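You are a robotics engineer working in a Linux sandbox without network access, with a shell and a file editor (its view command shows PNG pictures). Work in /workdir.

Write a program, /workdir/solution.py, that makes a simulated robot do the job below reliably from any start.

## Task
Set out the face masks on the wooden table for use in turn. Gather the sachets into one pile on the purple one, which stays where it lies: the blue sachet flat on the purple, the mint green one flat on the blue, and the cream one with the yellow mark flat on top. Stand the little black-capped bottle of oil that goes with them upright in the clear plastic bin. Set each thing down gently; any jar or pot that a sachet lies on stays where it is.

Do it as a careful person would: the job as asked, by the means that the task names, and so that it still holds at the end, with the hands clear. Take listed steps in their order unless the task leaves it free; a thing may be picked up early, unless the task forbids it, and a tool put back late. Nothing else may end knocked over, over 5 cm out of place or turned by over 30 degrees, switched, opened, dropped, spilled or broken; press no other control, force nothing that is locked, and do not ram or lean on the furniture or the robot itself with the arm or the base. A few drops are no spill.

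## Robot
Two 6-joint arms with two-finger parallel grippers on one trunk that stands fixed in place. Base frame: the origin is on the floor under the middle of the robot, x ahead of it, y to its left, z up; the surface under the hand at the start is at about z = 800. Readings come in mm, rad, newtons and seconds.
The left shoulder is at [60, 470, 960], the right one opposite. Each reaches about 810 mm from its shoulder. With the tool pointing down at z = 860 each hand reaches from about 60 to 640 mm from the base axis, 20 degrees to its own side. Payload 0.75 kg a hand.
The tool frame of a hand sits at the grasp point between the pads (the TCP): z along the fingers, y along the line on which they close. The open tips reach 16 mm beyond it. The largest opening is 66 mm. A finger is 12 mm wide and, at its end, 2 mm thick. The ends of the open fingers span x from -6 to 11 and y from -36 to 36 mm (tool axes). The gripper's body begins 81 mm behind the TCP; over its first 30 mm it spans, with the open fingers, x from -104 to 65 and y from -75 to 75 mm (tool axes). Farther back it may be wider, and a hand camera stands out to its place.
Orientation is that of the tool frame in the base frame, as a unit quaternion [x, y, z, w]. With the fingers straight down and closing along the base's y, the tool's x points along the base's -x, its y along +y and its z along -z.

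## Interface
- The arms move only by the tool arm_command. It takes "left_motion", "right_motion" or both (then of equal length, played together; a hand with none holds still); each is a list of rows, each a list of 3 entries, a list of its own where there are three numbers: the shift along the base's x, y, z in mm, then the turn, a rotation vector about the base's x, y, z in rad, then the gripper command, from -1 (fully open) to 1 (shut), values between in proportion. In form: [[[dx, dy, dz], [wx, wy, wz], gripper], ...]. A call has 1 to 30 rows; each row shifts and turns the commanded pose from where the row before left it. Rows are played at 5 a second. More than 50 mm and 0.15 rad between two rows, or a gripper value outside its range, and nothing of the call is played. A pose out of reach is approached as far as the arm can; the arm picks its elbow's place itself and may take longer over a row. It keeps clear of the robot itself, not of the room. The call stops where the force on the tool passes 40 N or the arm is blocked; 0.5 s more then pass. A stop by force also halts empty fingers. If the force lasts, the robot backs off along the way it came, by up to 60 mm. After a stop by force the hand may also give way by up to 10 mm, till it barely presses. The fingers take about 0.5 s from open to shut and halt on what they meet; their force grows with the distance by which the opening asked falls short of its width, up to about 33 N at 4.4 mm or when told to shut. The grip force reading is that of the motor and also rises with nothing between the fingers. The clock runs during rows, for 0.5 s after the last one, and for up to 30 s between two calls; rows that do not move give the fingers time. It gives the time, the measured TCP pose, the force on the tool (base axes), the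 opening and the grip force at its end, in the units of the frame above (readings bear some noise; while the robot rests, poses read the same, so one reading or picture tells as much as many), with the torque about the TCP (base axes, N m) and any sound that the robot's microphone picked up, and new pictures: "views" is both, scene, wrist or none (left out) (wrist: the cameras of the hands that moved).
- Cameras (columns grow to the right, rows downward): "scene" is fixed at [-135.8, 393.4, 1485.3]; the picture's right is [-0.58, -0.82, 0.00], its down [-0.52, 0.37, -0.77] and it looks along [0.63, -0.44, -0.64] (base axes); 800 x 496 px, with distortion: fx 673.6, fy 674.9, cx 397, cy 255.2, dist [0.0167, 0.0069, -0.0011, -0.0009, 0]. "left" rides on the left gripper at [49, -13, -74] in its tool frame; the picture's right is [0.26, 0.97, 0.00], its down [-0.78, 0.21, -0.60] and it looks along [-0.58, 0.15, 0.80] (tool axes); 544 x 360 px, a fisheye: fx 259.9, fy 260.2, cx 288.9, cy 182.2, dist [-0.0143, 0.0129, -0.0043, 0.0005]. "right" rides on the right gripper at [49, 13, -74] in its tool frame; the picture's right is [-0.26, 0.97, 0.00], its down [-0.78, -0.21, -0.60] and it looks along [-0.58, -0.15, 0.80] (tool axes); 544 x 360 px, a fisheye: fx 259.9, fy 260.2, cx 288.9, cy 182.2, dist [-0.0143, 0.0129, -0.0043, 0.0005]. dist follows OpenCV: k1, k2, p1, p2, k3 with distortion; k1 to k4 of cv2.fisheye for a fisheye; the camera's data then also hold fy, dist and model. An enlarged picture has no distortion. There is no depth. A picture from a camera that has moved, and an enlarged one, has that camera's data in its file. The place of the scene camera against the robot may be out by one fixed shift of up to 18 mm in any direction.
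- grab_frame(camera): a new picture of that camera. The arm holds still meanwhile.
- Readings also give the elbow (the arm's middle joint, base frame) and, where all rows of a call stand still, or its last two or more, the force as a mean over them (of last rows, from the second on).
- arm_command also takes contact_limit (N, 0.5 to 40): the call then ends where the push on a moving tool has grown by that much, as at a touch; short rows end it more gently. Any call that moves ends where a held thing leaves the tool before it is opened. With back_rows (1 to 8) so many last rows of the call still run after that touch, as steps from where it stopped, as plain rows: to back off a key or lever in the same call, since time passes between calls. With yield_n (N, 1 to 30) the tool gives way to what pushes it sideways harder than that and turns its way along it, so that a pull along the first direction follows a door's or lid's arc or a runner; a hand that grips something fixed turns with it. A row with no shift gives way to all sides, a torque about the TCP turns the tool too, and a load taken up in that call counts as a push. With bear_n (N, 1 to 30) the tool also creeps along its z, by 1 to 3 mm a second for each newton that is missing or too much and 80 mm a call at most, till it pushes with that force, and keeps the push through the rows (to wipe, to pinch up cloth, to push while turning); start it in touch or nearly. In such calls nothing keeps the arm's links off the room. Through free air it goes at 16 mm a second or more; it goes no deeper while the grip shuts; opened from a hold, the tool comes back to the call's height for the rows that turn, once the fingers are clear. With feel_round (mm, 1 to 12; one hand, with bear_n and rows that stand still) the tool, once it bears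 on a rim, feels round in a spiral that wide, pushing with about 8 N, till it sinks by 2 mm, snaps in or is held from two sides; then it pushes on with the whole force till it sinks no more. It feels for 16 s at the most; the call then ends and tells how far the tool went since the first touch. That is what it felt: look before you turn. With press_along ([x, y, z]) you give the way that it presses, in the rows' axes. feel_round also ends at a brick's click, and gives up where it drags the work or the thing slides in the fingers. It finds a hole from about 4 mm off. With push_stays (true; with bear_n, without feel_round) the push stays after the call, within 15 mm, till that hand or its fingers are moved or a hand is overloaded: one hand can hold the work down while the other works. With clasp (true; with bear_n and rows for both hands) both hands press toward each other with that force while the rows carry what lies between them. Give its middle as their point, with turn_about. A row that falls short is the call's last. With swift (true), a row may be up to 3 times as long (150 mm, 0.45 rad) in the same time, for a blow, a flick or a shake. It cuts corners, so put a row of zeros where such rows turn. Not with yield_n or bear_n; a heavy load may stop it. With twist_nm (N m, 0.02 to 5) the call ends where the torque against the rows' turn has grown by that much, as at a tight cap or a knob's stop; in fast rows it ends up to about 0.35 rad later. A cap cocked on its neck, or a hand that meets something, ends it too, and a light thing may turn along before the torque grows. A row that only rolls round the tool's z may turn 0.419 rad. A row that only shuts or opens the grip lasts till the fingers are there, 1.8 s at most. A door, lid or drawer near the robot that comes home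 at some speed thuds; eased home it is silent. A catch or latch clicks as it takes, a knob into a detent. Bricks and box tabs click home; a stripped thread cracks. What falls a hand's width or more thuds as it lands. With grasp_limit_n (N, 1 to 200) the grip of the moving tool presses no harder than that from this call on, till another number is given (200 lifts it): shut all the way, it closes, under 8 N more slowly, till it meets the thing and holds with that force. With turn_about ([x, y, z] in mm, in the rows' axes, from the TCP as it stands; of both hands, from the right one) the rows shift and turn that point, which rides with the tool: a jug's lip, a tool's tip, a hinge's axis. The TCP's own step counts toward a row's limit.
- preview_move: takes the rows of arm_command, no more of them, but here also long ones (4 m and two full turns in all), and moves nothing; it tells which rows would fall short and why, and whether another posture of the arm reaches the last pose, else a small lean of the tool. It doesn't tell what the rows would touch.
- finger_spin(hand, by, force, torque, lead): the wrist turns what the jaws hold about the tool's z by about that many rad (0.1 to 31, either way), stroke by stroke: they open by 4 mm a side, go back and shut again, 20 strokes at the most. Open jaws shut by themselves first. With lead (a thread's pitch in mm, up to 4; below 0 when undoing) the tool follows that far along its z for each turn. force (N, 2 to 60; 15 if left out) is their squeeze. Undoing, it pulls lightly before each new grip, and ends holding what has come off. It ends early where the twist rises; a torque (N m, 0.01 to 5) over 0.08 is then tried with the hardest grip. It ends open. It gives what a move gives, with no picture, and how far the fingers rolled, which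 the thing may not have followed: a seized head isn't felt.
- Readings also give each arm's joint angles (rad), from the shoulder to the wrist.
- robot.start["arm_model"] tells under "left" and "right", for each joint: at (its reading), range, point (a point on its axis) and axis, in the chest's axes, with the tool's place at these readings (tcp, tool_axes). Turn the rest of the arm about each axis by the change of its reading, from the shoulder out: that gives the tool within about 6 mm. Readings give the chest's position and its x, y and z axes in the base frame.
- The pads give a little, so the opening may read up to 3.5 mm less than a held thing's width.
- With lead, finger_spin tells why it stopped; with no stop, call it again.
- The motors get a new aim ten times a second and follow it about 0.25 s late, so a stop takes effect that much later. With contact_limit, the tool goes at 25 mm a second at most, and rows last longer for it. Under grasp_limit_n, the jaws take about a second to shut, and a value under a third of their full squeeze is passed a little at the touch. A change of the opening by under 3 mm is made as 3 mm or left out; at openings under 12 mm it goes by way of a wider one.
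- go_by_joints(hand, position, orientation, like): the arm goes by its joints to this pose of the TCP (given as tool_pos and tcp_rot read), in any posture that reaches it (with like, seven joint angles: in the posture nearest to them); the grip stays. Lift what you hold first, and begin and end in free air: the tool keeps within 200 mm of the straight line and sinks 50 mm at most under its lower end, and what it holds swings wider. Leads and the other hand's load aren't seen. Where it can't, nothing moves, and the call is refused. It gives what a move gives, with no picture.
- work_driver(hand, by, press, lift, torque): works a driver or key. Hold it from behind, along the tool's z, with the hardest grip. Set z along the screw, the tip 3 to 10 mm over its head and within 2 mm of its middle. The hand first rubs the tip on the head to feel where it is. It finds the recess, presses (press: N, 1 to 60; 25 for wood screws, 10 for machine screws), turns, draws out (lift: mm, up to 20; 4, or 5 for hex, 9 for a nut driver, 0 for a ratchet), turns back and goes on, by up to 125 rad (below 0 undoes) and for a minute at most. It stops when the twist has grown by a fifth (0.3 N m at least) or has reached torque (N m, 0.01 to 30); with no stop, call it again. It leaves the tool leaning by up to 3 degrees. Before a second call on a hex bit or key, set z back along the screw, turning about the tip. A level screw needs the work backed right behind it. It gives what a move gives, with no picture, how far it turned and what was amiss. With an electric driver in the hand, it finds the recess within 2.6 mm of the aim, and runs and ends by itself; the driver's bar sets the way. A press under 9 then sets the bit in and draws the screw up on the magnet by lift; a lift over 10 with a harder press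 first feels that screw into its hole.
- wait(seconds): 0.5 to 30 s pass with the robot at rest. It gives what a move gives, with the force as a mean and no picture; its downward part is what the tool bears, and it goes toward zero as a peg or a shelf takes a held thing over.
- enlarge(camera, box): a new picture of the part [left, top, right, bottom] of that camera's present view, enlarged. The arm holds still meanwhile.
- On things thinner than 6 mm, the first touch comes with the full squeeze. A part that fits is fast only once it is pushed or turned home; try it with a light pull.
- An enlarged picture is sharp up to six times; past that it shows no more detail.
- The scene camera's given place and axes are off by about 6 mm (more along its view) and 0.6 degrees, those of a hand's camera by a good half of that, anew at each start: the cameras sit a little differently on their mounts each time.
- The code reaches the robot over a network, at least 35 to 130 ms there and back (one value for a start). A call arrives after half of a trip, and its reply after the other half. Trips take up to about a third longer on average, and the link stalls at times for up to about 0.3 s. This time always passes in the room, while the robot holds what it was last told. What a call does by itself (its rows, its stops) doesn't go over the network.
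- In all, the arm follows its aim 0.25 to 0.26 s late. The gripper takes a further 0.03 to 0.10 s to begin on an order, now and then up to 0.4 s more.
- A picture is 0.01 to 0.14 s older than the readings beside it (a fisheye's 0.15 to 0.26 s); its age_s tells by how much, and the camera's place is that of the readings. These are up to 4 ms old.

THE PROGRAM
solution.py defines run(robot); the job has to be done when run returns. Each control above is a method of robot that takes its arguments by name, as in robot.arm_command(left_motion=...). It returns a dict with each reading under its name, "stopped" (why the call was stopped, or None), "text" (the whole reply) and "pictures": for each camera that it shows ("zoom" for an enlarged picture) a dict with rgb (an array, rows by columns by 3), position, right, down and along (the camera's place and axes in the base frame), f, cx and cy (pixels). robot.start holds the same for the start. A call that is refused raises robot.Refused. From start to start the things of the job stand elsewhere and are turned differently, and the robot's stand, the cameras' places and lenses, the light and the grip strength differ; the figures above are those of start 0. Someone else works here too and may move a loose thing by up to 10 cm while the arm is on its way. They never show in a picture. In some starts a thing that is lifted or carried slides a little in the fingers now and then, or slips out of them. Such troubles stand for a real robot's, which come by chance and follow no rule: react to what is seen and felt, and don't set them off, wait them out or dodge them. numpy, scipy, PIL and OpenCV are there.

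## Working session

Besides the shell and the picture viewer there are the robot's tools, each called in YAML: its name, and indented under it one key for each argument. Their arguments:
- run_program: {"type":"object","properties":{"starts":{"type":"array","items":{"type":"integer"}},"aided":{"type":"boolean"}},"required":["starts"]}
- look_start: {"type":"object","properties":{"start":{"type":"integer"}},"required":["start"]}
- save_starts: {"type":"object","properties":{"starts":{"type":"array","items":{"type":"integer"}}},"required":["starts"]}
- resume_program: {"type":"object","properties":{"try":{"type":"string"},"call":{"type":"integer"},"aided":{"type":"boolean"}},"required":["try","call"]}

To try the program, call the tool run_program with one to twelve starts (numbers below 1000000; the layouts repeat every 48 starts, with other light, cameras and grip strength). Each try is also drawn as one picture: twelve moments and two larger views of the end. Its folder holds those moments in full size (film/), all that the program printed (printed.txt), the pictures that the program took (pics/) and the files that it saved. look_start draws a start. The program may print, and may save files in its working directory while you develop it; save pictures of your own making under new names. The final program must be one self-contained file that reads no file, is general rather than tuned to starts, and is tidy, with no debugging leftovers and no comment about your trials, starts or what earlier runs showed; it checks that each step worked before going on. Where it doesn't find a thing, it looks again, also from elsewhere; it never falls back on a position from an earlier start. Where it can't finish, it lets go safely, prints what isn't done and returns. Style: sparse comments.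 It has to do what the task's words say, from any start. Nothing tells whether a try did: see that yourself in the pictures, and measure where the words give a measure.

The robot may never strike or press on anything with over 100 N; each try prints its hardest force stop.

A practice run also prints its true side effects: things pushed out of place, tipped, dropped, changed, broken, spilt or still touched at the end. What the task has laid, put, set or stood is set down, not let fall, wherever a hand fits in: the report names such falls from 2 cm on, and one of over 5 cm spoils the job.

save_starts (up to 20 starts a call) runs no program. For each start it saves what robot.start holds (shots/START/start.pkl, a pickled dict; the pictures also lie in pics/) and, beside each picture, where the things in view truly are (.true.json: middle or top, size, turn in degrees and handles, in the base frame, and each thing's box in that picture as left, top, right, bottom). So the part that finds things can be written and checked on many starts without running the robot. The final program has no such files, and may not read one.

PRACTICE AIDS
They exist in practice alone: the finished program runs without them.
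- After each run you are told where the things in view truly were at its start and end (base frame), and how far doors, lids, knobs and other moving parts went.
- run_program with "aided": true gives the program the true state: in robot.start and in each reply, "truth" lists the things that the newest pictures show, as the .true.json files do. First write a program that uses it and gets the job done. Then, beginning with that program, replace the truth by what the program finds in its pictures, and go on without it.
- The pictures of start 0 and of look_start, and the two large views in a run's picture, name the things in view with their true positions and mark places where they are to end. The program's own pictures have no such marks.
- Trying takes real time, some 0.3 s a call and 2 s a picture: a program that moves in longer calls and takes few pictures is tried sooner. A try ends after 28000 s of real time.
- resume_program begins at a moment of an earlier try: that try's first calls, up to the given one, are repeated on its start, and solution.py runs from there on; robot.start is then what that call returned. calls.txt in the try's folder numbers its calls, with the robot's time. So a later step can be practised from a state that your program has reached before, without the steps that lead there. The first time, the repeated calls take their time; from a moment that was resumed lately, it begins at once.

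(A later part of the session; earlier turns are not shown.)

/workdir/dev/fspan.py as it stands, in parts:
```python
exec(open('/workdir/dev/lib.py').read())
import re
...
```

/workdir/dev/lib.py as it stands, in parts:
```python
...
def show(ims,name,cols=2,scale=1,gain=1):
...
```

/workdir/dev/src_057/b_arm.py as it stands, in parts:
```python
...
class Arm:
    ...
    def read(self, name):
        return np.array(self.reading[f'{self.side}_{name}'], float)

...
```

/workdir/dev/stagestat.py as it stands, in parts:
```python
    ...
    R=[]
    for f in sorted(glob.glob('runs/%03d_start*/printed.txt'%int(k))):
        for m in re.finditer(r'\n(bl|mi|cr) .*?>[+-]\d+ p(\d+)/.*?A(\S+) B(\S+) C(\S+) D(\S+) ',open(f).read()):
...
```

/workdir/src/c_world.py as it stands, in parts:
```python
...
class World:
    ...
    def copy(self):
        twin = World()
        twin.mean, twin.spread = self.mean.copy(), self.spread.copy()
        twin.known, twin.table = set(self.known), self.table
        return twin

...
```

run_program:
  starts: [337,345,327,377,308,429]
  aided: true

```text
start 337: the program ran to its end; ended at 107 s after 60 calls; force stops 0; side effects: none; picture: runs/062_start337/film.png
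truly, at the start (base frame, mm): oil dropper bottle middle [400.0, 49.0, 840.0], turned -90.0 degrees; clear organiser bin top [535.0, -164.0, 803.0], turned 178.0 degrees; face mask sachet middle [370.0, -91.0, 897.0], turned -90.0 degrees; face mask sachet middle [559.0, 69.0, 802.0], turned -168.0 degrees; face mask sachet middle [580.0, 259.0, 855.0], turned -90.0 degrees; face mask sachet middle [380.0, 189.0, 855.0], turned -90.0 degrees; cotton bud pot middle [370.0, -91.0, 847.0], turned -90.0 degrees; lid middle [400.0, 49.0, 874.0], turned -90.0 degrees; clay mask jar middle [380.0, 189.0, 825.0], turned -90.0 degrees; clear organiser bin middle [535.0, -164.0, 837.0], turned 178.0 degrees
truly, at the end (base frame, mm): oil dropper bottle middle [400.0, 49.0, 840.0], turned -90.0 degrees; clear organiser bin top [535.0, -164.0, 803.0], turned 178.0 degrees; face mask sachet middle [556.0, 76.0, 807.0]; face mask sachet middle [559.0, 69.0, 802.0], turned -168.0 degrees; face mask sachet middle [580.0, 259.0, 855.0], turned -90.0 degrees; face mask sachet middle [380.0, 189.0, 855.0], turned -90.0 degrees; lid middle [400.0, 49.0, 874.0], turned -90.0 degrees; cotton bud pot middle [370.0, -91.0, 847.0], turned -90.0 degrees; clear organiser bin middle [535.0, -164.0, 837.0], turned 178.0 degrees; clay mask jar middle [380.0, 189.0, 825.0], turned -90.0 degrees; face cream jar middle [580.0, 259.0, 825.0], turned -90.0 degrees
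views 5
bl ru f90 p20 w1.7/1 w1.3/0 >+26 p47/48 s45 A-4,17,14 B3,17,16 C0,17,0 D0,17,0 (0 8 t9) Done: the sachets are piled and the bottle stands in the bin.
M223

start 345: the program ran to its end; ended at 107 s after 59 calls; force stops 0; side effects: none; picture: runs/062_start345/film.png
truly, at the start (base frame, mm): oil dropper bottle middle [400.0, 56.0, 840.0], turned -90.0 degrees; clear organiser bin top [530.0, -134.0, 803.0], turned 0.0 degrees; face mask sachet middle [370.0, -84.0, 897.0], turned -90.0 degrees; face mask sachet middle [527.0, 90.0, 802.0], turned 118.0 degrees; face mask sachet middle [580.0, 266.0, 855.0], turned -90.0 degrees; face mask sachet middle [380.0, 196.0, 855.0], turned -90.0 degrees; lid middle [400.0, 56.0, 874.0], turned -90.0 degrees; clay mask jar middle [380.0, 196.0, 825.0], turned -90.0 degrees; cotton bud pot middle [370.0, -84.0, 847.0], turned -90.0 degrees; face cream jar middle [580.0, 266.0, 825.0], turned -90.0 degrees; clear organiser bin middle [530.0, -134.0, 837.0], turned 0.0 degrees
truly, at the end (base frame, mm): oil dropper bottle middle [400.0, 56.0, 840.0], turned -90.0 degrees; clear organiser bin top [530.0, -134.0, 803.0], turned 0.0 degrees; face mask sachet middle [537.0, 98.0, 807.0]; face mask sachet middle [527.0, 90.0, 802.0], turned 118.0 degrees; face mask sachet middle [580.0, 266.0, 855.0], turned -90.0 degrees; face mask sachet middle [380.0, 196.0, 855.0], turned -90.0 degrees; lid middle [400.0, 56.0, 874.0], turned -90.0 degrees; cotton bud pot middle [370.0, -83.0, 847.0], turned -90.0 degrees; clear organiser bin middle [530.0, -134.0, 837.0], turned 0.0 degrees; clay mask jar middle [380.0, 196.0, 825.0], turned -90.0 degrees; face cream jar middle [580.0, 266.0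, 825.0], turned -90.0 degrees
truly, parts that move: dial turns from 0 (shut) to 355 (open) degrees: 0 at the start, 0 to 0 on the way, 0 at the end
views 5
bl ru f90 p20 w1.6/1 w2.2/0 >+40 p47/48 s20 o12 A-4,13,18 B5,14,16 C5,14,0 D5,14,0 (4 8 t10) Done: the sachets are piled and the bottle stands in the bin.
M221

start 327: the program ran to its end; ended at 100 s after 60 calls; force stops 0; side effects: none; picture: runs/062_start327/film.png
truly, at the start (base frame, mm): oil dropper bottle middle [348.0, -10.0, 840.0], turned -90.0 degrees; clear organiser bin top [517.0, -160.0, 803.0], turned -95.0 degrees; face mask sachet middle [318.0, -150.0, 897.0], turned -90.0 degrees; face mask sachet middle [556.0, 58.0, 802.0], turned 127.0 degrees; face mask sachet middle [528.0, 200.0, 855.0], turned -90.0 degrees; face mask sachet middle [328.0, 130.0, 855.0], turned -90.0 degrees; clay mask jar middle [328.0, 130.0, 825.0], turned -90.0 degrees; cotton bud pot middle [318.0, -150.0, 847.0], turned -90.0 degrees; lid middle [348.0, -10.0, 874.0], turned -90.0 degrees; face cream jar middle [528.0, 200.0, 825.0], turned -90.0 degrees; clear organiser bin middle [517.0, -160.0, 837.0], turned -95.0 degrees
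truly, at the end (base frame, mm): oil dropper bottle middle [348.0, -10.0, 840.0], turned -90.0 degrees; clear organiser bin top [517.0, -160.0, 803.0], turned -95.0 degrees; face mask sachet middle [545.0, 59.0, 806.0]; face mask sachet middle [556.0, 58.0, 802.0], turned 127.0 degrees; face mask sachet middle [528.0, 200.0, 855.0], turned -90.0 degrees; face mask sachet middle [328.0, 130.0, 855.0], turned -90.0 degrees; lid middle [348.0, -10.0, 874.0], turned -90.0 degrees; clear organiser bin middle [517.0, -160.0, 837.0], turned -95.0 degrees; cotton bud pot middle [318.0, -150.0, 847.0], turned -90.0 degrees; clay mask jar middle [328.0, 130.0, 825.0], turned -90.0 degrees; face cream jar middle [528.0, 200.0, 825.0], turned -90.0 degrees
views 5
bl ru f90 p20 w1.5/1 w1.0/1 >+36 p47/48 s20 A-12,11,18 B-8,11,16 C-11,12,-2 D-11,12,-2 (-7 7 t3) Done: the sachets are piled and the bottle stands in the bin.
M222

start 377: the program ran to its end; ended at 109 s after 61 calls; force stops 0; side effects: none; picture: runs/062_start377/film.png
truly, at the start (base frame, mm): oil dropper bottle middle [383.0, -60.0, 840.0], turned -90.0 degrees; clear organiser bin top [526.0, -259.0, 803.0], turned -158.0 degrees; face mask sachet middle [353.0, -200.0, 897.0], turned -90.0 degrees; face mask sachet middle [586.0, -9.0, 802.0], turned -142.0 degrees; face mask sachet middle [563.0, 150.0, 855.0], turned -90.0 degrees; face mask sachet middle [363.0, 80.0, 855.0], turned -90.0 degrees; lid middle [383.0, -60.0, 874.0], turned -90.0 degrees; cotton bud pot middle [353.0, -200.0, 847.0], turned -90.0 degrees; clay mask jar middle [363.0, 80.0, 825.0], turned -90.0 degrees; clear organiser bin middle [526.0, -259.0, 837.0], turned -158.0 degrees
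truly, at the end (base frame, mm): oil dropper bottle middle [383.0, -60.0, 840.0], turned -90.0 degrees; clear organiser bin top [526.0, -259.0, 803.0], turned -158.0 degrees; face mask sachet middle [569.0, -21.0, 807.0]; face mask sachet middle [586.0, -9.0, 802.0], turned -142.0 degrees; face mask sachet middle [563.0, 150.0, 855.0], turned -90.0 degrees; face mask sachet middle [363.0, 80.0, 855.0], turned -90.0 degrees; lid middle [383.0, -60.0, 874.0], turned -90.0 degrees; clear organiser bin middle [526.0, -259.0, 837.0], turned -158.0 degrees; cotton bud pot middle [353.0, -199.0, 847.0], turned -90.0 degrees; clay mask jar middle [363.0, 80.0, 825.0], turned -90.0 degrees; face cream jar middle [563.0, 150.0, 825.0], turned -90.0 degrees
truly, parts that move: dial turns from 0 (shut) to 355 (open) degrees: 0 at the start, 0 to 0 on the way, 0 at the end
views 6
bl ru f90 p20 w1.5/1 w1.6/2 >+31 p47/48 s0 A-13,-2,16 B-5,0,16 C-21,-1,4 D-26,0,0 (-22 -1 t-1) Done: the sachets are piled and the bottle stands in the bin.
M232

start 308: the program ran to its end; ended at 134 s after 69 calls; force stops 0; side effects: none; picture: runs/062_start308/film.png
truly, at the start (base frame, mm): oil dropper bottle middle [344.0, -10.0, 840.0], turned -90.0 degrees; clear organiser bin top [506.0, -200.0, 803.0], turned 69.0 degrees; face mask sachet middle [314.0, -150.0, 897.0], turned -90.0 degrees; face mask sachet middle [546.0, 29.0, 802.0], turned -33.0 degrees; face mask sachet middle [524.0, 200.0, 855.0], turned -90.0 degrees; face mask sachet middle [324.0, 130.0, 855.0], turned -90.0 degrees; clay mask jar middle [324.0, 130.0, 825.0], turned -90.0 degrees; lid middle [344.0, -10.0, 874.0], turned -90.0 degrees; cotton bud pot middle [314.0, -150.0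, 847.0], turned -90.0 degrees; face cream jar middle [524.0, 200.0, 825.0], turned -90.0 degrees; clear organiser bin middle [506.0, -200.0, 837.0], turned 69.0 degrees
truly, at the end (base frame, mm): oil dropper bottle middle [344.0, -10.0, 840.0], turned -90.0 degrees; clear organiser bin top [506.0, -200.0, 803.0], turned 69.0 degrees; face mask sachet middle [545.0, 31.0, 807.0]; face mask sachet middle [546.0, 29.0, 802.0], turned -33.0 degrees; face mask sachet middle [524.0, 200.0, 855.0], turned -90.0 degrees; face mask sachet middle [324.0, 130.0, 855.0], turned -90.0 degrees; lid middle [344.0, -10.0, 874.0], turned -90.0 degrees; clear organiser bin middle [506.0, -200.0, 837.0], turned 69.0 degrees; cotton bud pot middle [314.0, -148.0, 847.0], turned -90.0 degrees; clay mask jar middle [324.0, 130.0, 825.0], turned -90.0 degrees; face cream jar middle [524.0, 200.0, 825.0], turned -90.0 degrees
views 8
bl ru f90 p20 w1.9/0 w1.6/0 >+35 p47/48 s0 A-6,1,14 B2,0,14 C-5,1,0 D-5,1,0 (0 2 t-1) Done: the sachets are piled and the bottle stands in the bin.
M233

start 429: the program ran to its end; ended at 111 s after 59 calls; force stops 0; side effects: none; picture: runs/062_start429/film.png
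truly, at the start (base frame, mm): oil dropper bottle middle [350.0, 25.0, 840.0], turned -90.0 degrees; clear organiser bin top [480.0, -165.0, 803.0], turned 0.0 degrees; face mask sachet middle [320.0, -115.0, 897.0], turned -90.0 degrees; face mask sachet middle [585.0, 68.0, 802.0], turned -155.0 degrees; face mask sachet middle [530.0, 235.0, 855.0], turned -90.0 degrees; face mask sachet middle [330.0, 165.0, 855.0], turned -90.0 degrees; cotton bud pot middle [320.0, -115.0, 847.0], turned -90.0 degrees; lid middle [350.0, 25.0, 874.0], turned -90.0 degrees; clay mask jar middle [330.0, 165.0, 825.0], turned -90.0 degrees; clear organiser bin middle [480.0, -165.0, 837.0], turned 0.0 degrees; face cream jar middle [530.0, 235.0, 825.0], turned -90.0 degrees
truly, at the end (base frame, mm): oil dropper bottle middle [350.0, 25.0, 840.0], turned -90.0 degrees; clear organiser bin top [480.0, -165.0, 803.0], turned 0.0 degrees; face mask sachet middle [580.0, 70.0, 807.0]; face mask sachet middle [585.0, 68.0, 802.0], turned -155.0 degrees; face mask sachet middle [530.0, 235.0, 855.0], turned -90.0 degrees; face mask sachet middle [330.0, 165.0, 855.0], turned -90.0 degrees; lid middle [350.0, 25.0, 874.0], turned -90.0 degrees; clear organiser bin middle [480.0, -165.0, 837.0], turned 0.0 degrees; cotton bud pot middle [320.0, -113.0, 847.0], turned -90.0 degrees; clay mask jar middle [330.0, 165.0, 825.0], turned -90.0 degrees; face cream jar middle [530.0, 235.0, 825.0], turned -90.0 degrees
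views 5
bl ru f90 p20 w2.0/0 w2.0/1 >+26 p38/39 s20 A-2,-1,16 B2,-1,16 C-1,-2,0 D-1,-2,0 (-5 3 t6) Done: the sachets are piled and the bottle stands in the bin.
M222
```

```bash
cd /workdir; cat src/[a-y]_*.py > solution.py; md5sum solution.py dev/final_058.py; python -c "
done={0,4,41,42,45,47,46,21,10,3,32}
print([432+i for i in range(48) if i not in done])"
```

```text
057ab91ab19d7754216eb4e8a4af6717  solution.py
057ab91ab19d7754216eb4e8a4af6717  dev/final_058.py
[433, 434, 437, 438, 439, 440, 441, 443, 444, 445, 446, 447, 448, 449, 450, 451, 452, 454, 455, 456, 457, 458, 459, 460, 461, 462, 463, 465, 466, 467, 468, 469, 470, 471, 472, 475, 476]
```

run_program:
  starts: [433,434,437,438,439,440,441,443,444,445,446,447]

```text
start 433: the program ran to its end; ended at 315 s after 177 calls; force stops 0; side effects: none; picture: runs/063_start433/film.png
truly, at the start (base frame, mm): oil dropper bottle middle [400.0, 49.0, 840.0], turned -90.0 degrees; clear organiser bin top [535.0, -164.0, 803.0], turned 178.0 degrees; face mask sachet middle [370.0, -91.0, 897.0], turned -90.0 degrees; face mask sachet middle [559.0, 69.0, 802.0], turned -168.0 degrees; face mask sachet middle [580.0, 259.0, 855.0], turned -90.0 degrees; face mask sachet middle [380.0, 189.0, 855.0], turned -90.0 degrees; cotton bud pot middle [370.0, -91.0, 847.0], turned -90.0 degrees; lid middle [400.0, 49.0, 874.0], turned -90.0 degrees; clear organiser bin middle [535.0, -164.0, 837.0], turned 178.0 degrees; clay mask jar middle [380.0, 189.0, 825.0], turned -90.0 degrees
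truly, at the end (base frame, mm): oil dropper bottle middle [535.0, -164.0, 843.0], turned -144.0 degrees; clear organiser bin top [535.0, -164.0, 803.0], turned 178.0 degrees; face mask sachet middle [560.0, 75.0, 806.0]; face mask sachet middle [559.0, 69.0, 803.0]; face mask sachet middle [549.0, 89.0, 810.0]; face mask sachet middle [551.0, 79.0, 814.0]; lid middle [380.0, 187.0, 848.0], turned -90.0 degrees
Done: the sachets are piled and the bottle stands in the bin.

start 434: the program ran to its end; ended at 311 s after 174 calls; force stops 0; side effects: none; picture: runs/063_start434/film.png
truly, at the start (base frame, mm): oil dropper bottle middle [400.0, 64.0, 840.0], turned -90.0 degrees; face mask sachet middle [370.0, -76.0, 897.0], turned -90.0 degrees; face mask sachet middle [552.0, 138.0, 802.0], turned 91.0 degrees; face mask sachet middle [580.0, 274.0, 855.0], turned -90.0 degrees; face mask sachet middle [380.0, 204.0, 855.0], turned -90.0 degrees; clay mask jar middle [380.0, 204.0, 825.0], turned -90.0 degrees; cotton bud pot middle [370.0, -76.0, 847.0], turned -90.0 degrees; lid middle [400.0, 64.0, 874.0], turned -90.0 degrees; face cream jar middle [580.0, 274.0, 825.0], turned -90.0 degrees; clear organiser bin middle [530.0, -126.0, 837.0], turned 0.0 degrees
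truly, at the end (base frame, mm): oil dropper bottle middle [527.0, -122.0, 843.0], turned -136.0 degrees; clear organiser bin top [530.0, -126.0, 803.0], turned 0.0 degrees; face mask sachet middle [558.0, 138.0, 807.0]; face mask sachet middle [552.0, 138.0, 802.0], turned 91.0 degrees; face mask sachet middle [556.0, 137.0, 811.0]; face mask sachet middle [547.0, 142.0, 815.0]; lid middle [380.0, 204.0, 848.0], turned -90.0 degrees
Done: the sachets are piled and the bottle stands in the bin.

start 437: the program ran to its end; ended at 335 s after 178 calls; force stops 0; side effects: none; picture: runs/063_start437/film.png
truly, at the start (base frame, mm): oil dropper bottle middle [348.0, -10.0, 840.0], turned -90.0 degrees; clear organiser bin top [512.0, -211.0, 803.0], turned 71.0 degrees; face mask sachet middle [318.0, -150.0, 897.0], turned -90.0 degrees; face mask sachet middle [532.0, 44.0, 802.0], turned 176.0 degrees; face mask sachet middle [528.0, 200.0, 855.0], turned -90.0 degrees; face mask sachet middle [328.0, 130.0, 855.0], turned -90.0 degrees; lid middle [348.0, -10.0, 874.0], turned -90.0 degrees; cotton bud pot middle [318.0, -150.0, 847.0], turned -90.0 degrees; clear organiser bin middle [512.0, -211.0, 837.0], turned 71.0 degrees
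truly, at the end (base frame, mm): oil dropper bottle middle [513.0, -208.0, 843.0], turned -88.0 degrees; clear organiser bin top [512.0, -211.0, 803.0], turned 71.0 degrees; face mask sachet middle [535.0, 52.0, 807.0]; face mask sachet middle [532.0, 44.0, 802.0], turned 176.0 degrees; face mask sachet middle [534.0, 46.0, 811.0]; face mask sachet middle [535.0, 44.0, 815.0]
Done: the sachets are piled and the bottle stands in the bin.

start 438: the program ran to its end; ended at 347 s after 187 calls; force stops 0; side effects: none; picture: runs/063_start438/film.png
truly, at the start (base frame, mm): oil dropper bottle middle [400.0, 124.0, 840.0], turned -90.0 degrees; clear organiser bin top [517.0, -167.0, 803.0], turned 3.0 degrees; face mask sachet middle [370.0, -16.0, 897.0], turned -90.0 degrees; face mask sachet middle [535.0, 188.0, 802.0], turned 83.0 degrees; face mask sachet middle [580.0, 334.0, 855.0], turned -90.0 degrees; face mask sachet middle [380.0, 264.0, 855.0], turned -90.0 degrees; cotton bud pot middle [370.0, -16.0, 847.0], turned -90.0 degrees; lid middle [400.0, 124.0, 874.0], turned -90.0 degrees; clear organiser bin middle [517.0, -167.0, 837.0], turned 3.0 degrees; clay mask jar middle [380.0, 264.0, 825.0], turned -90.0 degrees; face cream jar middle [580.0, 334.0, 825.0], turned -90.0 degrees
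truly, at the end (base frame, mm): oil dropper bottle middle [515.0, -138.0, 843.0], turned -57.0 degrees; clear organiser bin top [516.0, -167.0, 803.0], turned 3.0 degrees; face mask sachet middle [545.0, 171.0, 807.0]; face mask sachet middle [535.0, 188.0, 802.0], turned 83.0 degrees; face mask sachet middle [548.0, 177.0, 811.0]; face mask sachet middle [542.0, 187.0, 815.0]; lid middle [380.0, 264.0, 848.0], turned -90.0 degrees; clay mask jar middle [380.0, 264.0, 825.0], turned -90.0 degrees; lid middle [580.0, 334.0, 848.0], turned -90.0 degrees; dial middle [-50.0, -720.0, 868.0], turned to 0.0 degrees (shut 0.0, open 355.0)
truly, parts that move: dial turns from 0 (shut) to 355 (open) degrees: 0 at the start, 0 to 0 on the way, 0 at the end
Done: the sachets are piled and the bottle stands in the bin.

start 439: the program ran to its end; ended at 348 s after 190 calls; force stops 0; side effects: none; picture: runs/063_start439/film.png
truly, at the start (base frame, mm): oil dropper bottle middle [284.0, -60.0, 840.0], turned -90.0 degrees; clear organiser bin top [432.0, -244.0, 803.0], turned -65.0 degrees; face mask sachet middle [254.0, -200.0, 897.0], turned -90.0 degrees; face mask sachet middle [414.0, -50.0, 802.0], turned 0.0 degrees; face mask sachet middle [464.0, 150.0, 855.0], turned -90.0 degrees; face mask sachet middle [264.0, 80.0, 855.0], turned -90.0 degrees; lid middle [264.0, 80.0, 848.0], turned -90.0 degrees; clay mask jar middle [264.0, 80.0, 825.0], turned -90.0 degrees; lid middle [284.0, -60.0, 874.0], turned -90.0 degrees; lid middle [464.0, 150.0, 848.0], turned -90.0 degrees; face cream jar middle [464.0, 150.0, 825.0], turned -90.0 degrees; cotton bud pot middle [254.0, -200.0, 847.0], turned -90.0 degrees; clear organiser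 bin middle [432.0, -244.0, 837.0], turned -65.0 degrees
truly, at the end (base frame, mm): oil dropper bottle middle [434.0, -240.0, 843.0], turned -45.0 degrees; clear organiser bin top [432.0, -244.0, 803.0], turned -65.0 degrees; face mask sachet middle [411.0, -55.0, 807.0]; face mask sachet middle [414.0, -50.0, 802.0], turned 0.0 degrees; face mask sachet middle [410.0, -47.0, 811.0]; face mask sachet middle [412.0, -43.0, 815.0]; lid middle [434.0, -240.0, 877.0], turned -45.0 degrees; cotton bud pot middle [254.0, -199.0, 847.0], turned -90.0 degrees; clear organiser bin middle [432.0, -244.0, 837.0], turned -65.0 degrees
Done: the sachets are piled and the bottle stands in the bin.

start 440: the program ran to its end; ended at 334 s after 180 calls; force stops 0; side effects: none; picture: runs/063_start440/film.png
truly, at the start (base frame, mm): oil dropper bottle middle [400.0, 119.0, 840.0], turned -90.0 degrees; clear organiser bin top [524.0, -116.0, 803.0], turned -4.0 degrees; face mask sachet middle [370.0, -21.0, 897.0], turned -90.0 degrees; face mask sachet middle [595.0, 160.0, 802.0], turned -164.0 degrees; face mask sachet middle [580.0, 329.0, 855.0], turned -90.0 degrees; face mask sachet middle [380.0, 259.0, 855.0], turned -90.0 degrees; cotton bud pot middle [370.0, -21.0, 847.0], turned -90.0 degrees; lid middle [400.0, 119.0, 874.0], turned -90.0 degrees; clay mask jar middle [380.0, 259.0, 825.0], turned -90.0 degrees; clear organiser bin middle [524.0, -116.0, 837.0], turned -4.0 degrees
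truly, at the end (base frame, mm): oil dropper bottle middle [522.0, -88.0, 843.0], turned -68.0 degrees; clear organiser bin top [524.0, -116.0, 803.0], turned -4.0 degrees; face mask sachet middle [604.0, 161.0, 807.0]; face mask sachet middle [595.0, 160.0, 802.0], turned -164.0 degrees; face mask sachet middle [590.0, 161.0, 811.0]; face mask sachet middle [585.0, 166.0, 815.0]; lid middle [380.0, 257.0, 848.0], turned -90.0 degrees; clay mask jar middle [380.0, 257.0, 825.0], turned -90.0 degrees; lid middle [580.0, 327.0, 848.0], turned -90.0 degrees
Done: the sachets are piled and the bottle stands in the bin.

start 441: the program ran to its end; ended at 313 s after 174 calls; force stops 0; side effects: none; picture: runs/063_start441/film.png
truly, at the start (base frame, mm): oil dropper bottle middle [400.0, 56.0, 840.0], turned -90.0 degrees; clear organiser bin top [530.0, -134.0, 803.0], turned 0.0 degrees; face mask sachet middle [370.0, -84.0, 897.0], turned -90.0 degrees; face mask sachet middle [527.0, 90.0, 802.0], turned 118.0 degrees; face mask sachet middle [580.0, 266.0, 855.0], turned -90.0 degrees; face mask sachet middle [380.0, 196.0, 855.0], turned -90.0 degrees; cotton bud pot middle [370.0, -84.0, 847.0], turned -90.0 degrees; lid middle [400.0, 56.0, 874.0], turned -90.0 degrees; clay mask jar middle [380.0, 196.0, 825.0], turned -90.0 degrees; clear organiser bin middle [530.0, -134.0, 837.0], turned 0.0 degrees; face cream jar middle [580.0, 266.0, 825.0], turned -90.0 degrees
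truly, at the end (base frame, mm): oil dropper bottle middle [530.0, -134.0, 843.0], turned -141.0 degrees; clear organiser bin top [530.0, -134.0, 803.0], turned 0.0 degrees; face mask sachet middle [532.0, 95.0, 807.0]; face mask sachet middle [527.0, 90.0, 802.0], turned 118.0 degrees; face mask sachet middle [530.0, 93.0, 811.0]; face mask sachet middle [525.0, 97.0, 815.0]; lid middle [380.0, 195.0, 848.0], turned -90.0 degrees
truly, parts that move: dial turns from 0 (shut) to 355 (open) degrees: 0 at the start, 0 to 0 on the way, 0 at the end
Done: the sachets are piled and the bottle stands in the bin.

start 443: the program ran to its end; ended at 374 s after 213 calls; force stops 0; side effects: none; picture: runs/063_start443/film.png
truly, at the start (base frame, mm): oil dropper bottle middle [450.0, 120.0, 840.0], turned -90.0 degrees; clear organiser bin top [550.0, -101.0, 803.0], turned 176.0 degrees; face mask sachet middle [420.0, -20.0, 897.0], turned -90.0 degrees; face mask sachet middle [628.0, 154.0, 802.0], turned -69.0 degrees; face mask sachet middle [630.0, 330.0, 855.0], turned -90.0 degrees; face mask sachet middle [430.0, 260.0, 855.0], turned -90.0 degrees; cotton bud pot middle [420.0, -20.0, 847.0], turned -90.0 degrees; lid middle [450.0, 120.0, 874.0], turned -90.0 degrees; clear organiser bin middle [550.0, -101.0, 837.0], turned 176.0 degrees; clay mask jar middle [430.0, 260.0, 825.0], turned -90.0 degrees
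truly, at the end (base frame, mm): oil dropper bottle middle [556.0, -98.0, 843.0], turned -112.0 degrees; clear organiser bin top [550.0, -101.0, 803.0], turned 176.0 degrees; face mask sachet middle [643.0, 152.0, 807.0]; face mask sachet middle [628.0, 154.0, 802.0], turned -69.0 degrees; face mask sachet middle [632.0, 161.0, 811.0]; face mask sachet middle [627.0, 157.0, 815.0]; lid middle [430.0, 260.0, 848.0], turned -90.0 degrees; clay mask jar middle [430.0, 260.0, 825.0], turned -90.0 degrees; kitchen timer middle [0.0, -720.0, 837.0], turned -170.0 degrees
Done: the sachets are piled and the bottle stands in the bin.

start 444: the program ran to its end; ended at 331 s after 183 calls; force stops 0; side effects: none; picture: runs/063_start444/film.png
truly, at the start (base frame, mm): oil dropper bottle middle [400.0, -8.0, 840.0], turned -90.0 degrees; face mask sachet middle [370.0, -148.0, 897.0], turned -90.0 degrees; face mask sachet middle [520.0, 44.0, 802.0], turned 174.0 degrees; face mask sachet middle [580.0, 202.0, 855.0], turned -90.0 degrees; face mask sachet middle [380.0, 132.0, 855.0], turned -90.0 degrees; cotton bud pot middle [370.0, -148.0, 847.0], turned -90.0 degrees; lid middle [400.0, -8.0, 874.0], turned -90.0 degrees; clay mask jar middle [380.0, 132.0, 825.0], turned -90.0 degrees; clear organiser bin middle [521.0, -216.0, 837.0], turned -11.0 degrees; face cream jar middle [580.0, 202.0, 825.0], turned -90.0 degrees
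truly, at the end (base frame, mm): oil dropper bottle middle [520.0, -215.0, 843.0], turned -130.0 degrees; clear organiser bin top [521.0, -216.0, 803.0], turned -11.0 degrees; face mask sachet middle [528.0, 38.0, 807.0]; face mask sachet middle [520.0, 44.0, 802.0], turned 174.0 degrees; face mask sachet middle [539.0, 25.0, 811.0]; face mask sachet middle [522.0, 16.0, 815.0]
Done: the sachets are piled and the bottle stands in the bin.

start 445: the program ran to its end; ended at 352 s after 213 calls; force stops 0; side effects: none; picture: runs/063_start445/film.png
truly, at the start (base frame, mm): oil dropper bottle middle [400.0, 119.0, 840.0], turned -90.0 degrees; clear organiser bin top [520.0, -184.0, 803.0], turned 168.0 degrees; face mask sachet middle [370.0, -21.0, 897.0], turned -90.0 degrees; face mask sachet middle [553.0, 44.0, 802.0], turned -28.0 degrees; face mask sachet middle [580.0, 329.0, 855.0], turned -90.0 degrees; face mask sachet middle [380.0, 259.0, 855.0], turned -90.0 degrees; cotton bud pot middle [370.0, -21.0, 847.0], turned -90.0 degrees; lid middle [400.0, 119.0, 874.0], turned -90.0 degrees; clay mask jar middle [380.0, 259.0, 825.0], turned -90.0 degrees; clear organiser bin middle [520.0, -184.0, 837.0], turned 168.0 degrees
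truly, at the end (base frame, mm): oil dropper bottle middle [531.0, -159.0, 843.0], turned -83.0 degrees; clear organiser bin top [520.0, -184.0, 803.0], turned 168.0 degrees; face mask sachet middle [554.0, 40.0, 807.0]; face mask sachet middle [553.0, 44.0, 802.0], turned -28.0 degrees; face mask sachet middle [546.0, 37.0, 811.0]; face mask sachet middle [542.0, 37.0, 815.0]; lid middle [380.0, 259.0, 848.0], turned -90.0 degrees; clay mask jar middle [380.0, 259.0, 825.0], turned -90.0 degrees; lid middle [580.0, 328.0, 848.0], turned -90.0 degrees
truly, parts that move: dial turns from 0 (shut) to 355 (open) degrees: 0 at the start, 0 to 0 on the way, 0 at the end
Done: the sachets are piled and the bottle stands in the bin.

start 446: the program ran to its end; ended at 321 s after 190 calls; force stops 0; side effects: none; picture: runs/063_start446/film.png
truly, at the start (base frame, mm): oil dropper bottle middle [400.0, 82.0, 840.0], turned -90.0 degrees; clear organiser bin top [516.0, -106.0, 803.0], turned -14.0 degrees; face mask sachet middle [370.0, -58.0, 897.0], turned -90.0 degrees; face mask sachet middle [556.0, 114.0, 802.0], turned 30.0 degrees; face mask sachet middle [580.0, 292.0, 855.0], turned -90.0 degrees; face mask sachet middle [380.0, 222.0, 855.0], turned -90.0 degrees; cotton bud pot middle [370.0, -58.0, 847.0], turned -90.0 degrees; lid middle [400.0, 82.0, 874.0], turned -90.0 degrees; clear organiser bin middle [516.0, -106.0, 837.0], turned -14.0 degrees; clay mask jar middle [380.0, 222.0, 825.0], turned -90.0 degrees; face cream jar middle [580.0, 292.0, 825.0], turned -90.0 degrees
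truly, at the end (base frame, mm): oil dropper bottle middle [505.0, -108.0, 843.0], turned -75.0 degrees; clear organiser bin top [504.0, -106.0, 803.0], turned -14.0 degrees; face mask sachet middle [575.0, 115.0, 807.0]; face mask sachet middle [556.0, 114.0, 802.0], turned 30.0 degrees; face mask sachet middle [565.0, 108.0, 810.0]; face mask sachet middle [554.0, 110.0, 814.0]; lid middle [380.0, 219.0, 848.0], turned -90.0 degrees; clay mask jar middle [380.0, 219.0, 825.0], turned -90.0 degrees; dial middle [-50.0, -720.0, 868.0], turned to 0.0 degrees (shut 0.0, open 355.0)
truly, parts that move: dial turns from 0 (shut) to 355 (open) degrees: 0 at the start, 0 to 0 on the way, 0 at the end
Done: the sachets are piled and the bottle stands in the bin.

start 447: the program ran to its end; ended at 291 s after 173 calls; force stops 0; side effects: none; picture: runs/063_start447/film.png
truly, at the start (base frame, mm): oil dropper bottle middle [350.0, 25.0, 840.0], turned -90.0 degrees; clear organiser bin top [397.0, -276.0, 803.0], turned 81.0 degrees; face mask sachet middle [320.0, -115.0, 897.0], turned -90.0 degrees; face mask sachet middle [524.0, 36.0, 802.0], turned -69.0 degrees; face mask sachet middle [530.0, 235.0, 855.0], turned -90.0 degrees; face mask sachet middle [330.0, 165.0, 855.0], turned -90.0 degrees; cotton bud pot middle [320.0, -115.0, 847.0], turned -90.0 degrees; lid middle [350.0, 25.0, 874.0], turned -90.0 degrees; clear organiser bin middle [397.0, -276.0, 837.0], turned 81.0 degrees; clay mask jar middle [330.0, 165.0, 825.0], turned -90.0 degrees; face cream jar middle [530.0, 235.0, 825.0], turned -90.0 degrees
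truly, at the end (base frame, mm): oil dropper bottle middle [398.0, -277.0, 843.0], turned -90.0 degrees; clear organiser bin top [397.0, -276.0, 803.0], turned 81.0 degrees; face mask sachet middle [523.0, 26.0, 807.0]; face mask sachet middle [524.0, 36.0, 802.0], turned -69.0 degrees; face mask sachet middle [517.0, 35.0, 811.0]; face mask sachet middle [522.0, 39.0, 815.0]; lid middle [398.0, -277.0, 877.0], turned -90.0 degrees; clear organiser bin middle [397.0, -276.0, 837.0], turned 81.0 degrees
Done: the sachets are piled and the bottle stands in the bin.
```

```bash
cd /workdir; ls runs/063_start446/film; cat > dev/ends.py <<'E'
exec(open('/workdir/dev/lib.py').read())
ims=[]
for d in sorted(glob.glob('runs/%03d_start*'%int(sys.argv[1]))):
    f=sorted(glob.glob(d+'/film/[0-9]*'))[-1]; im=cv2.imread(f)[:,:,::-1]; h,w=im.shape[:2]
    im=im[int(.27*h):int(.80*h),int(.22*w):int(.68*w)].astype(float); im=np.clip(im*110/im.mean(),0,255).astype(np.uint8).copy()
    im=cv2.resize(im,(400,286),interpolation=cv2.INTER_CUBIC); cv2.putText(im,d.split('start')[1],(4,18),0,.6,(255,255,0),2); ims.append(im)
show(ims,'a',cols=4)
E
python dev/ends.py 63
```

```text
00_0s.png
01_20s.png
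02_40s.png
03_74s.png
04_97s.png
05_118s.png
06_143s.png
07_169s.png
08_200s.png
09_234s.png
10_278s.png
11_321s.png
```

View /workdir/view/a.png

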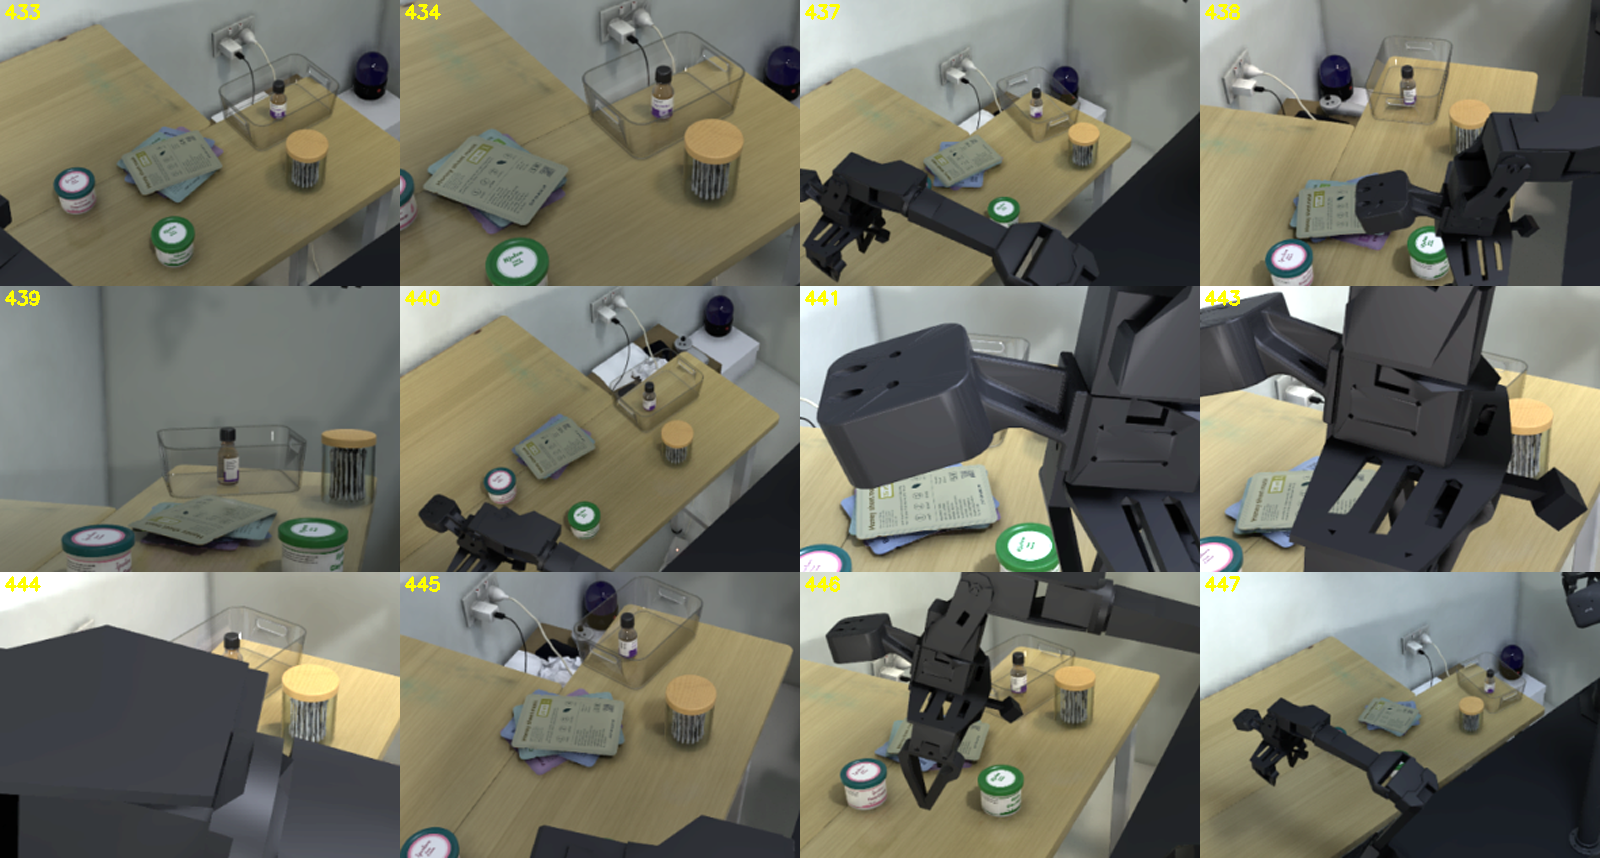

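```bash
cd /workdir && md5sum solution.py dev/final_058.py && wc -l solution.py && ls && cat dev/ends.py && grep -nE "open\(|truth|pickle|imwrite|imread|\.save\(" solution.py
```

```text
057ab91ab19d7754216eb4e8a4af6717  solution.py
057ab91ab19d7754216eb4e8a4af6717  dev/final_058.py
1589 solution.py
__pycache__
dev
pics
runs
shots
solution.py
src
start0
tools
view
exec(open('/workdir/dev/lib.py').read())
ims=[]
for d in sorted(glob.glob('runs/%03d_start*'%int(sys.argv[1]))):
    f=sorted(glob.glob(d+'/film/[0-9]*'))[-1]; im=cv2.imread(f)[:,:,::-1]; h,w=im.shape[:2]
    im=im[int(.27*h):int(.80*h),int(.22*w):int(.68*w)].astype(float); im=np.clip(im*110/im.mean(),0,255).astype(np.uint8).copy()
    im=cv2.resize(im,(400,286),interpolation=cv2.INTER_CUBIC); cv2.putText(im,d.split('start')[1],(4,18),0,.6,(255,255,0),2); ims.append(im)
show(ims,'a',cols=4)
```

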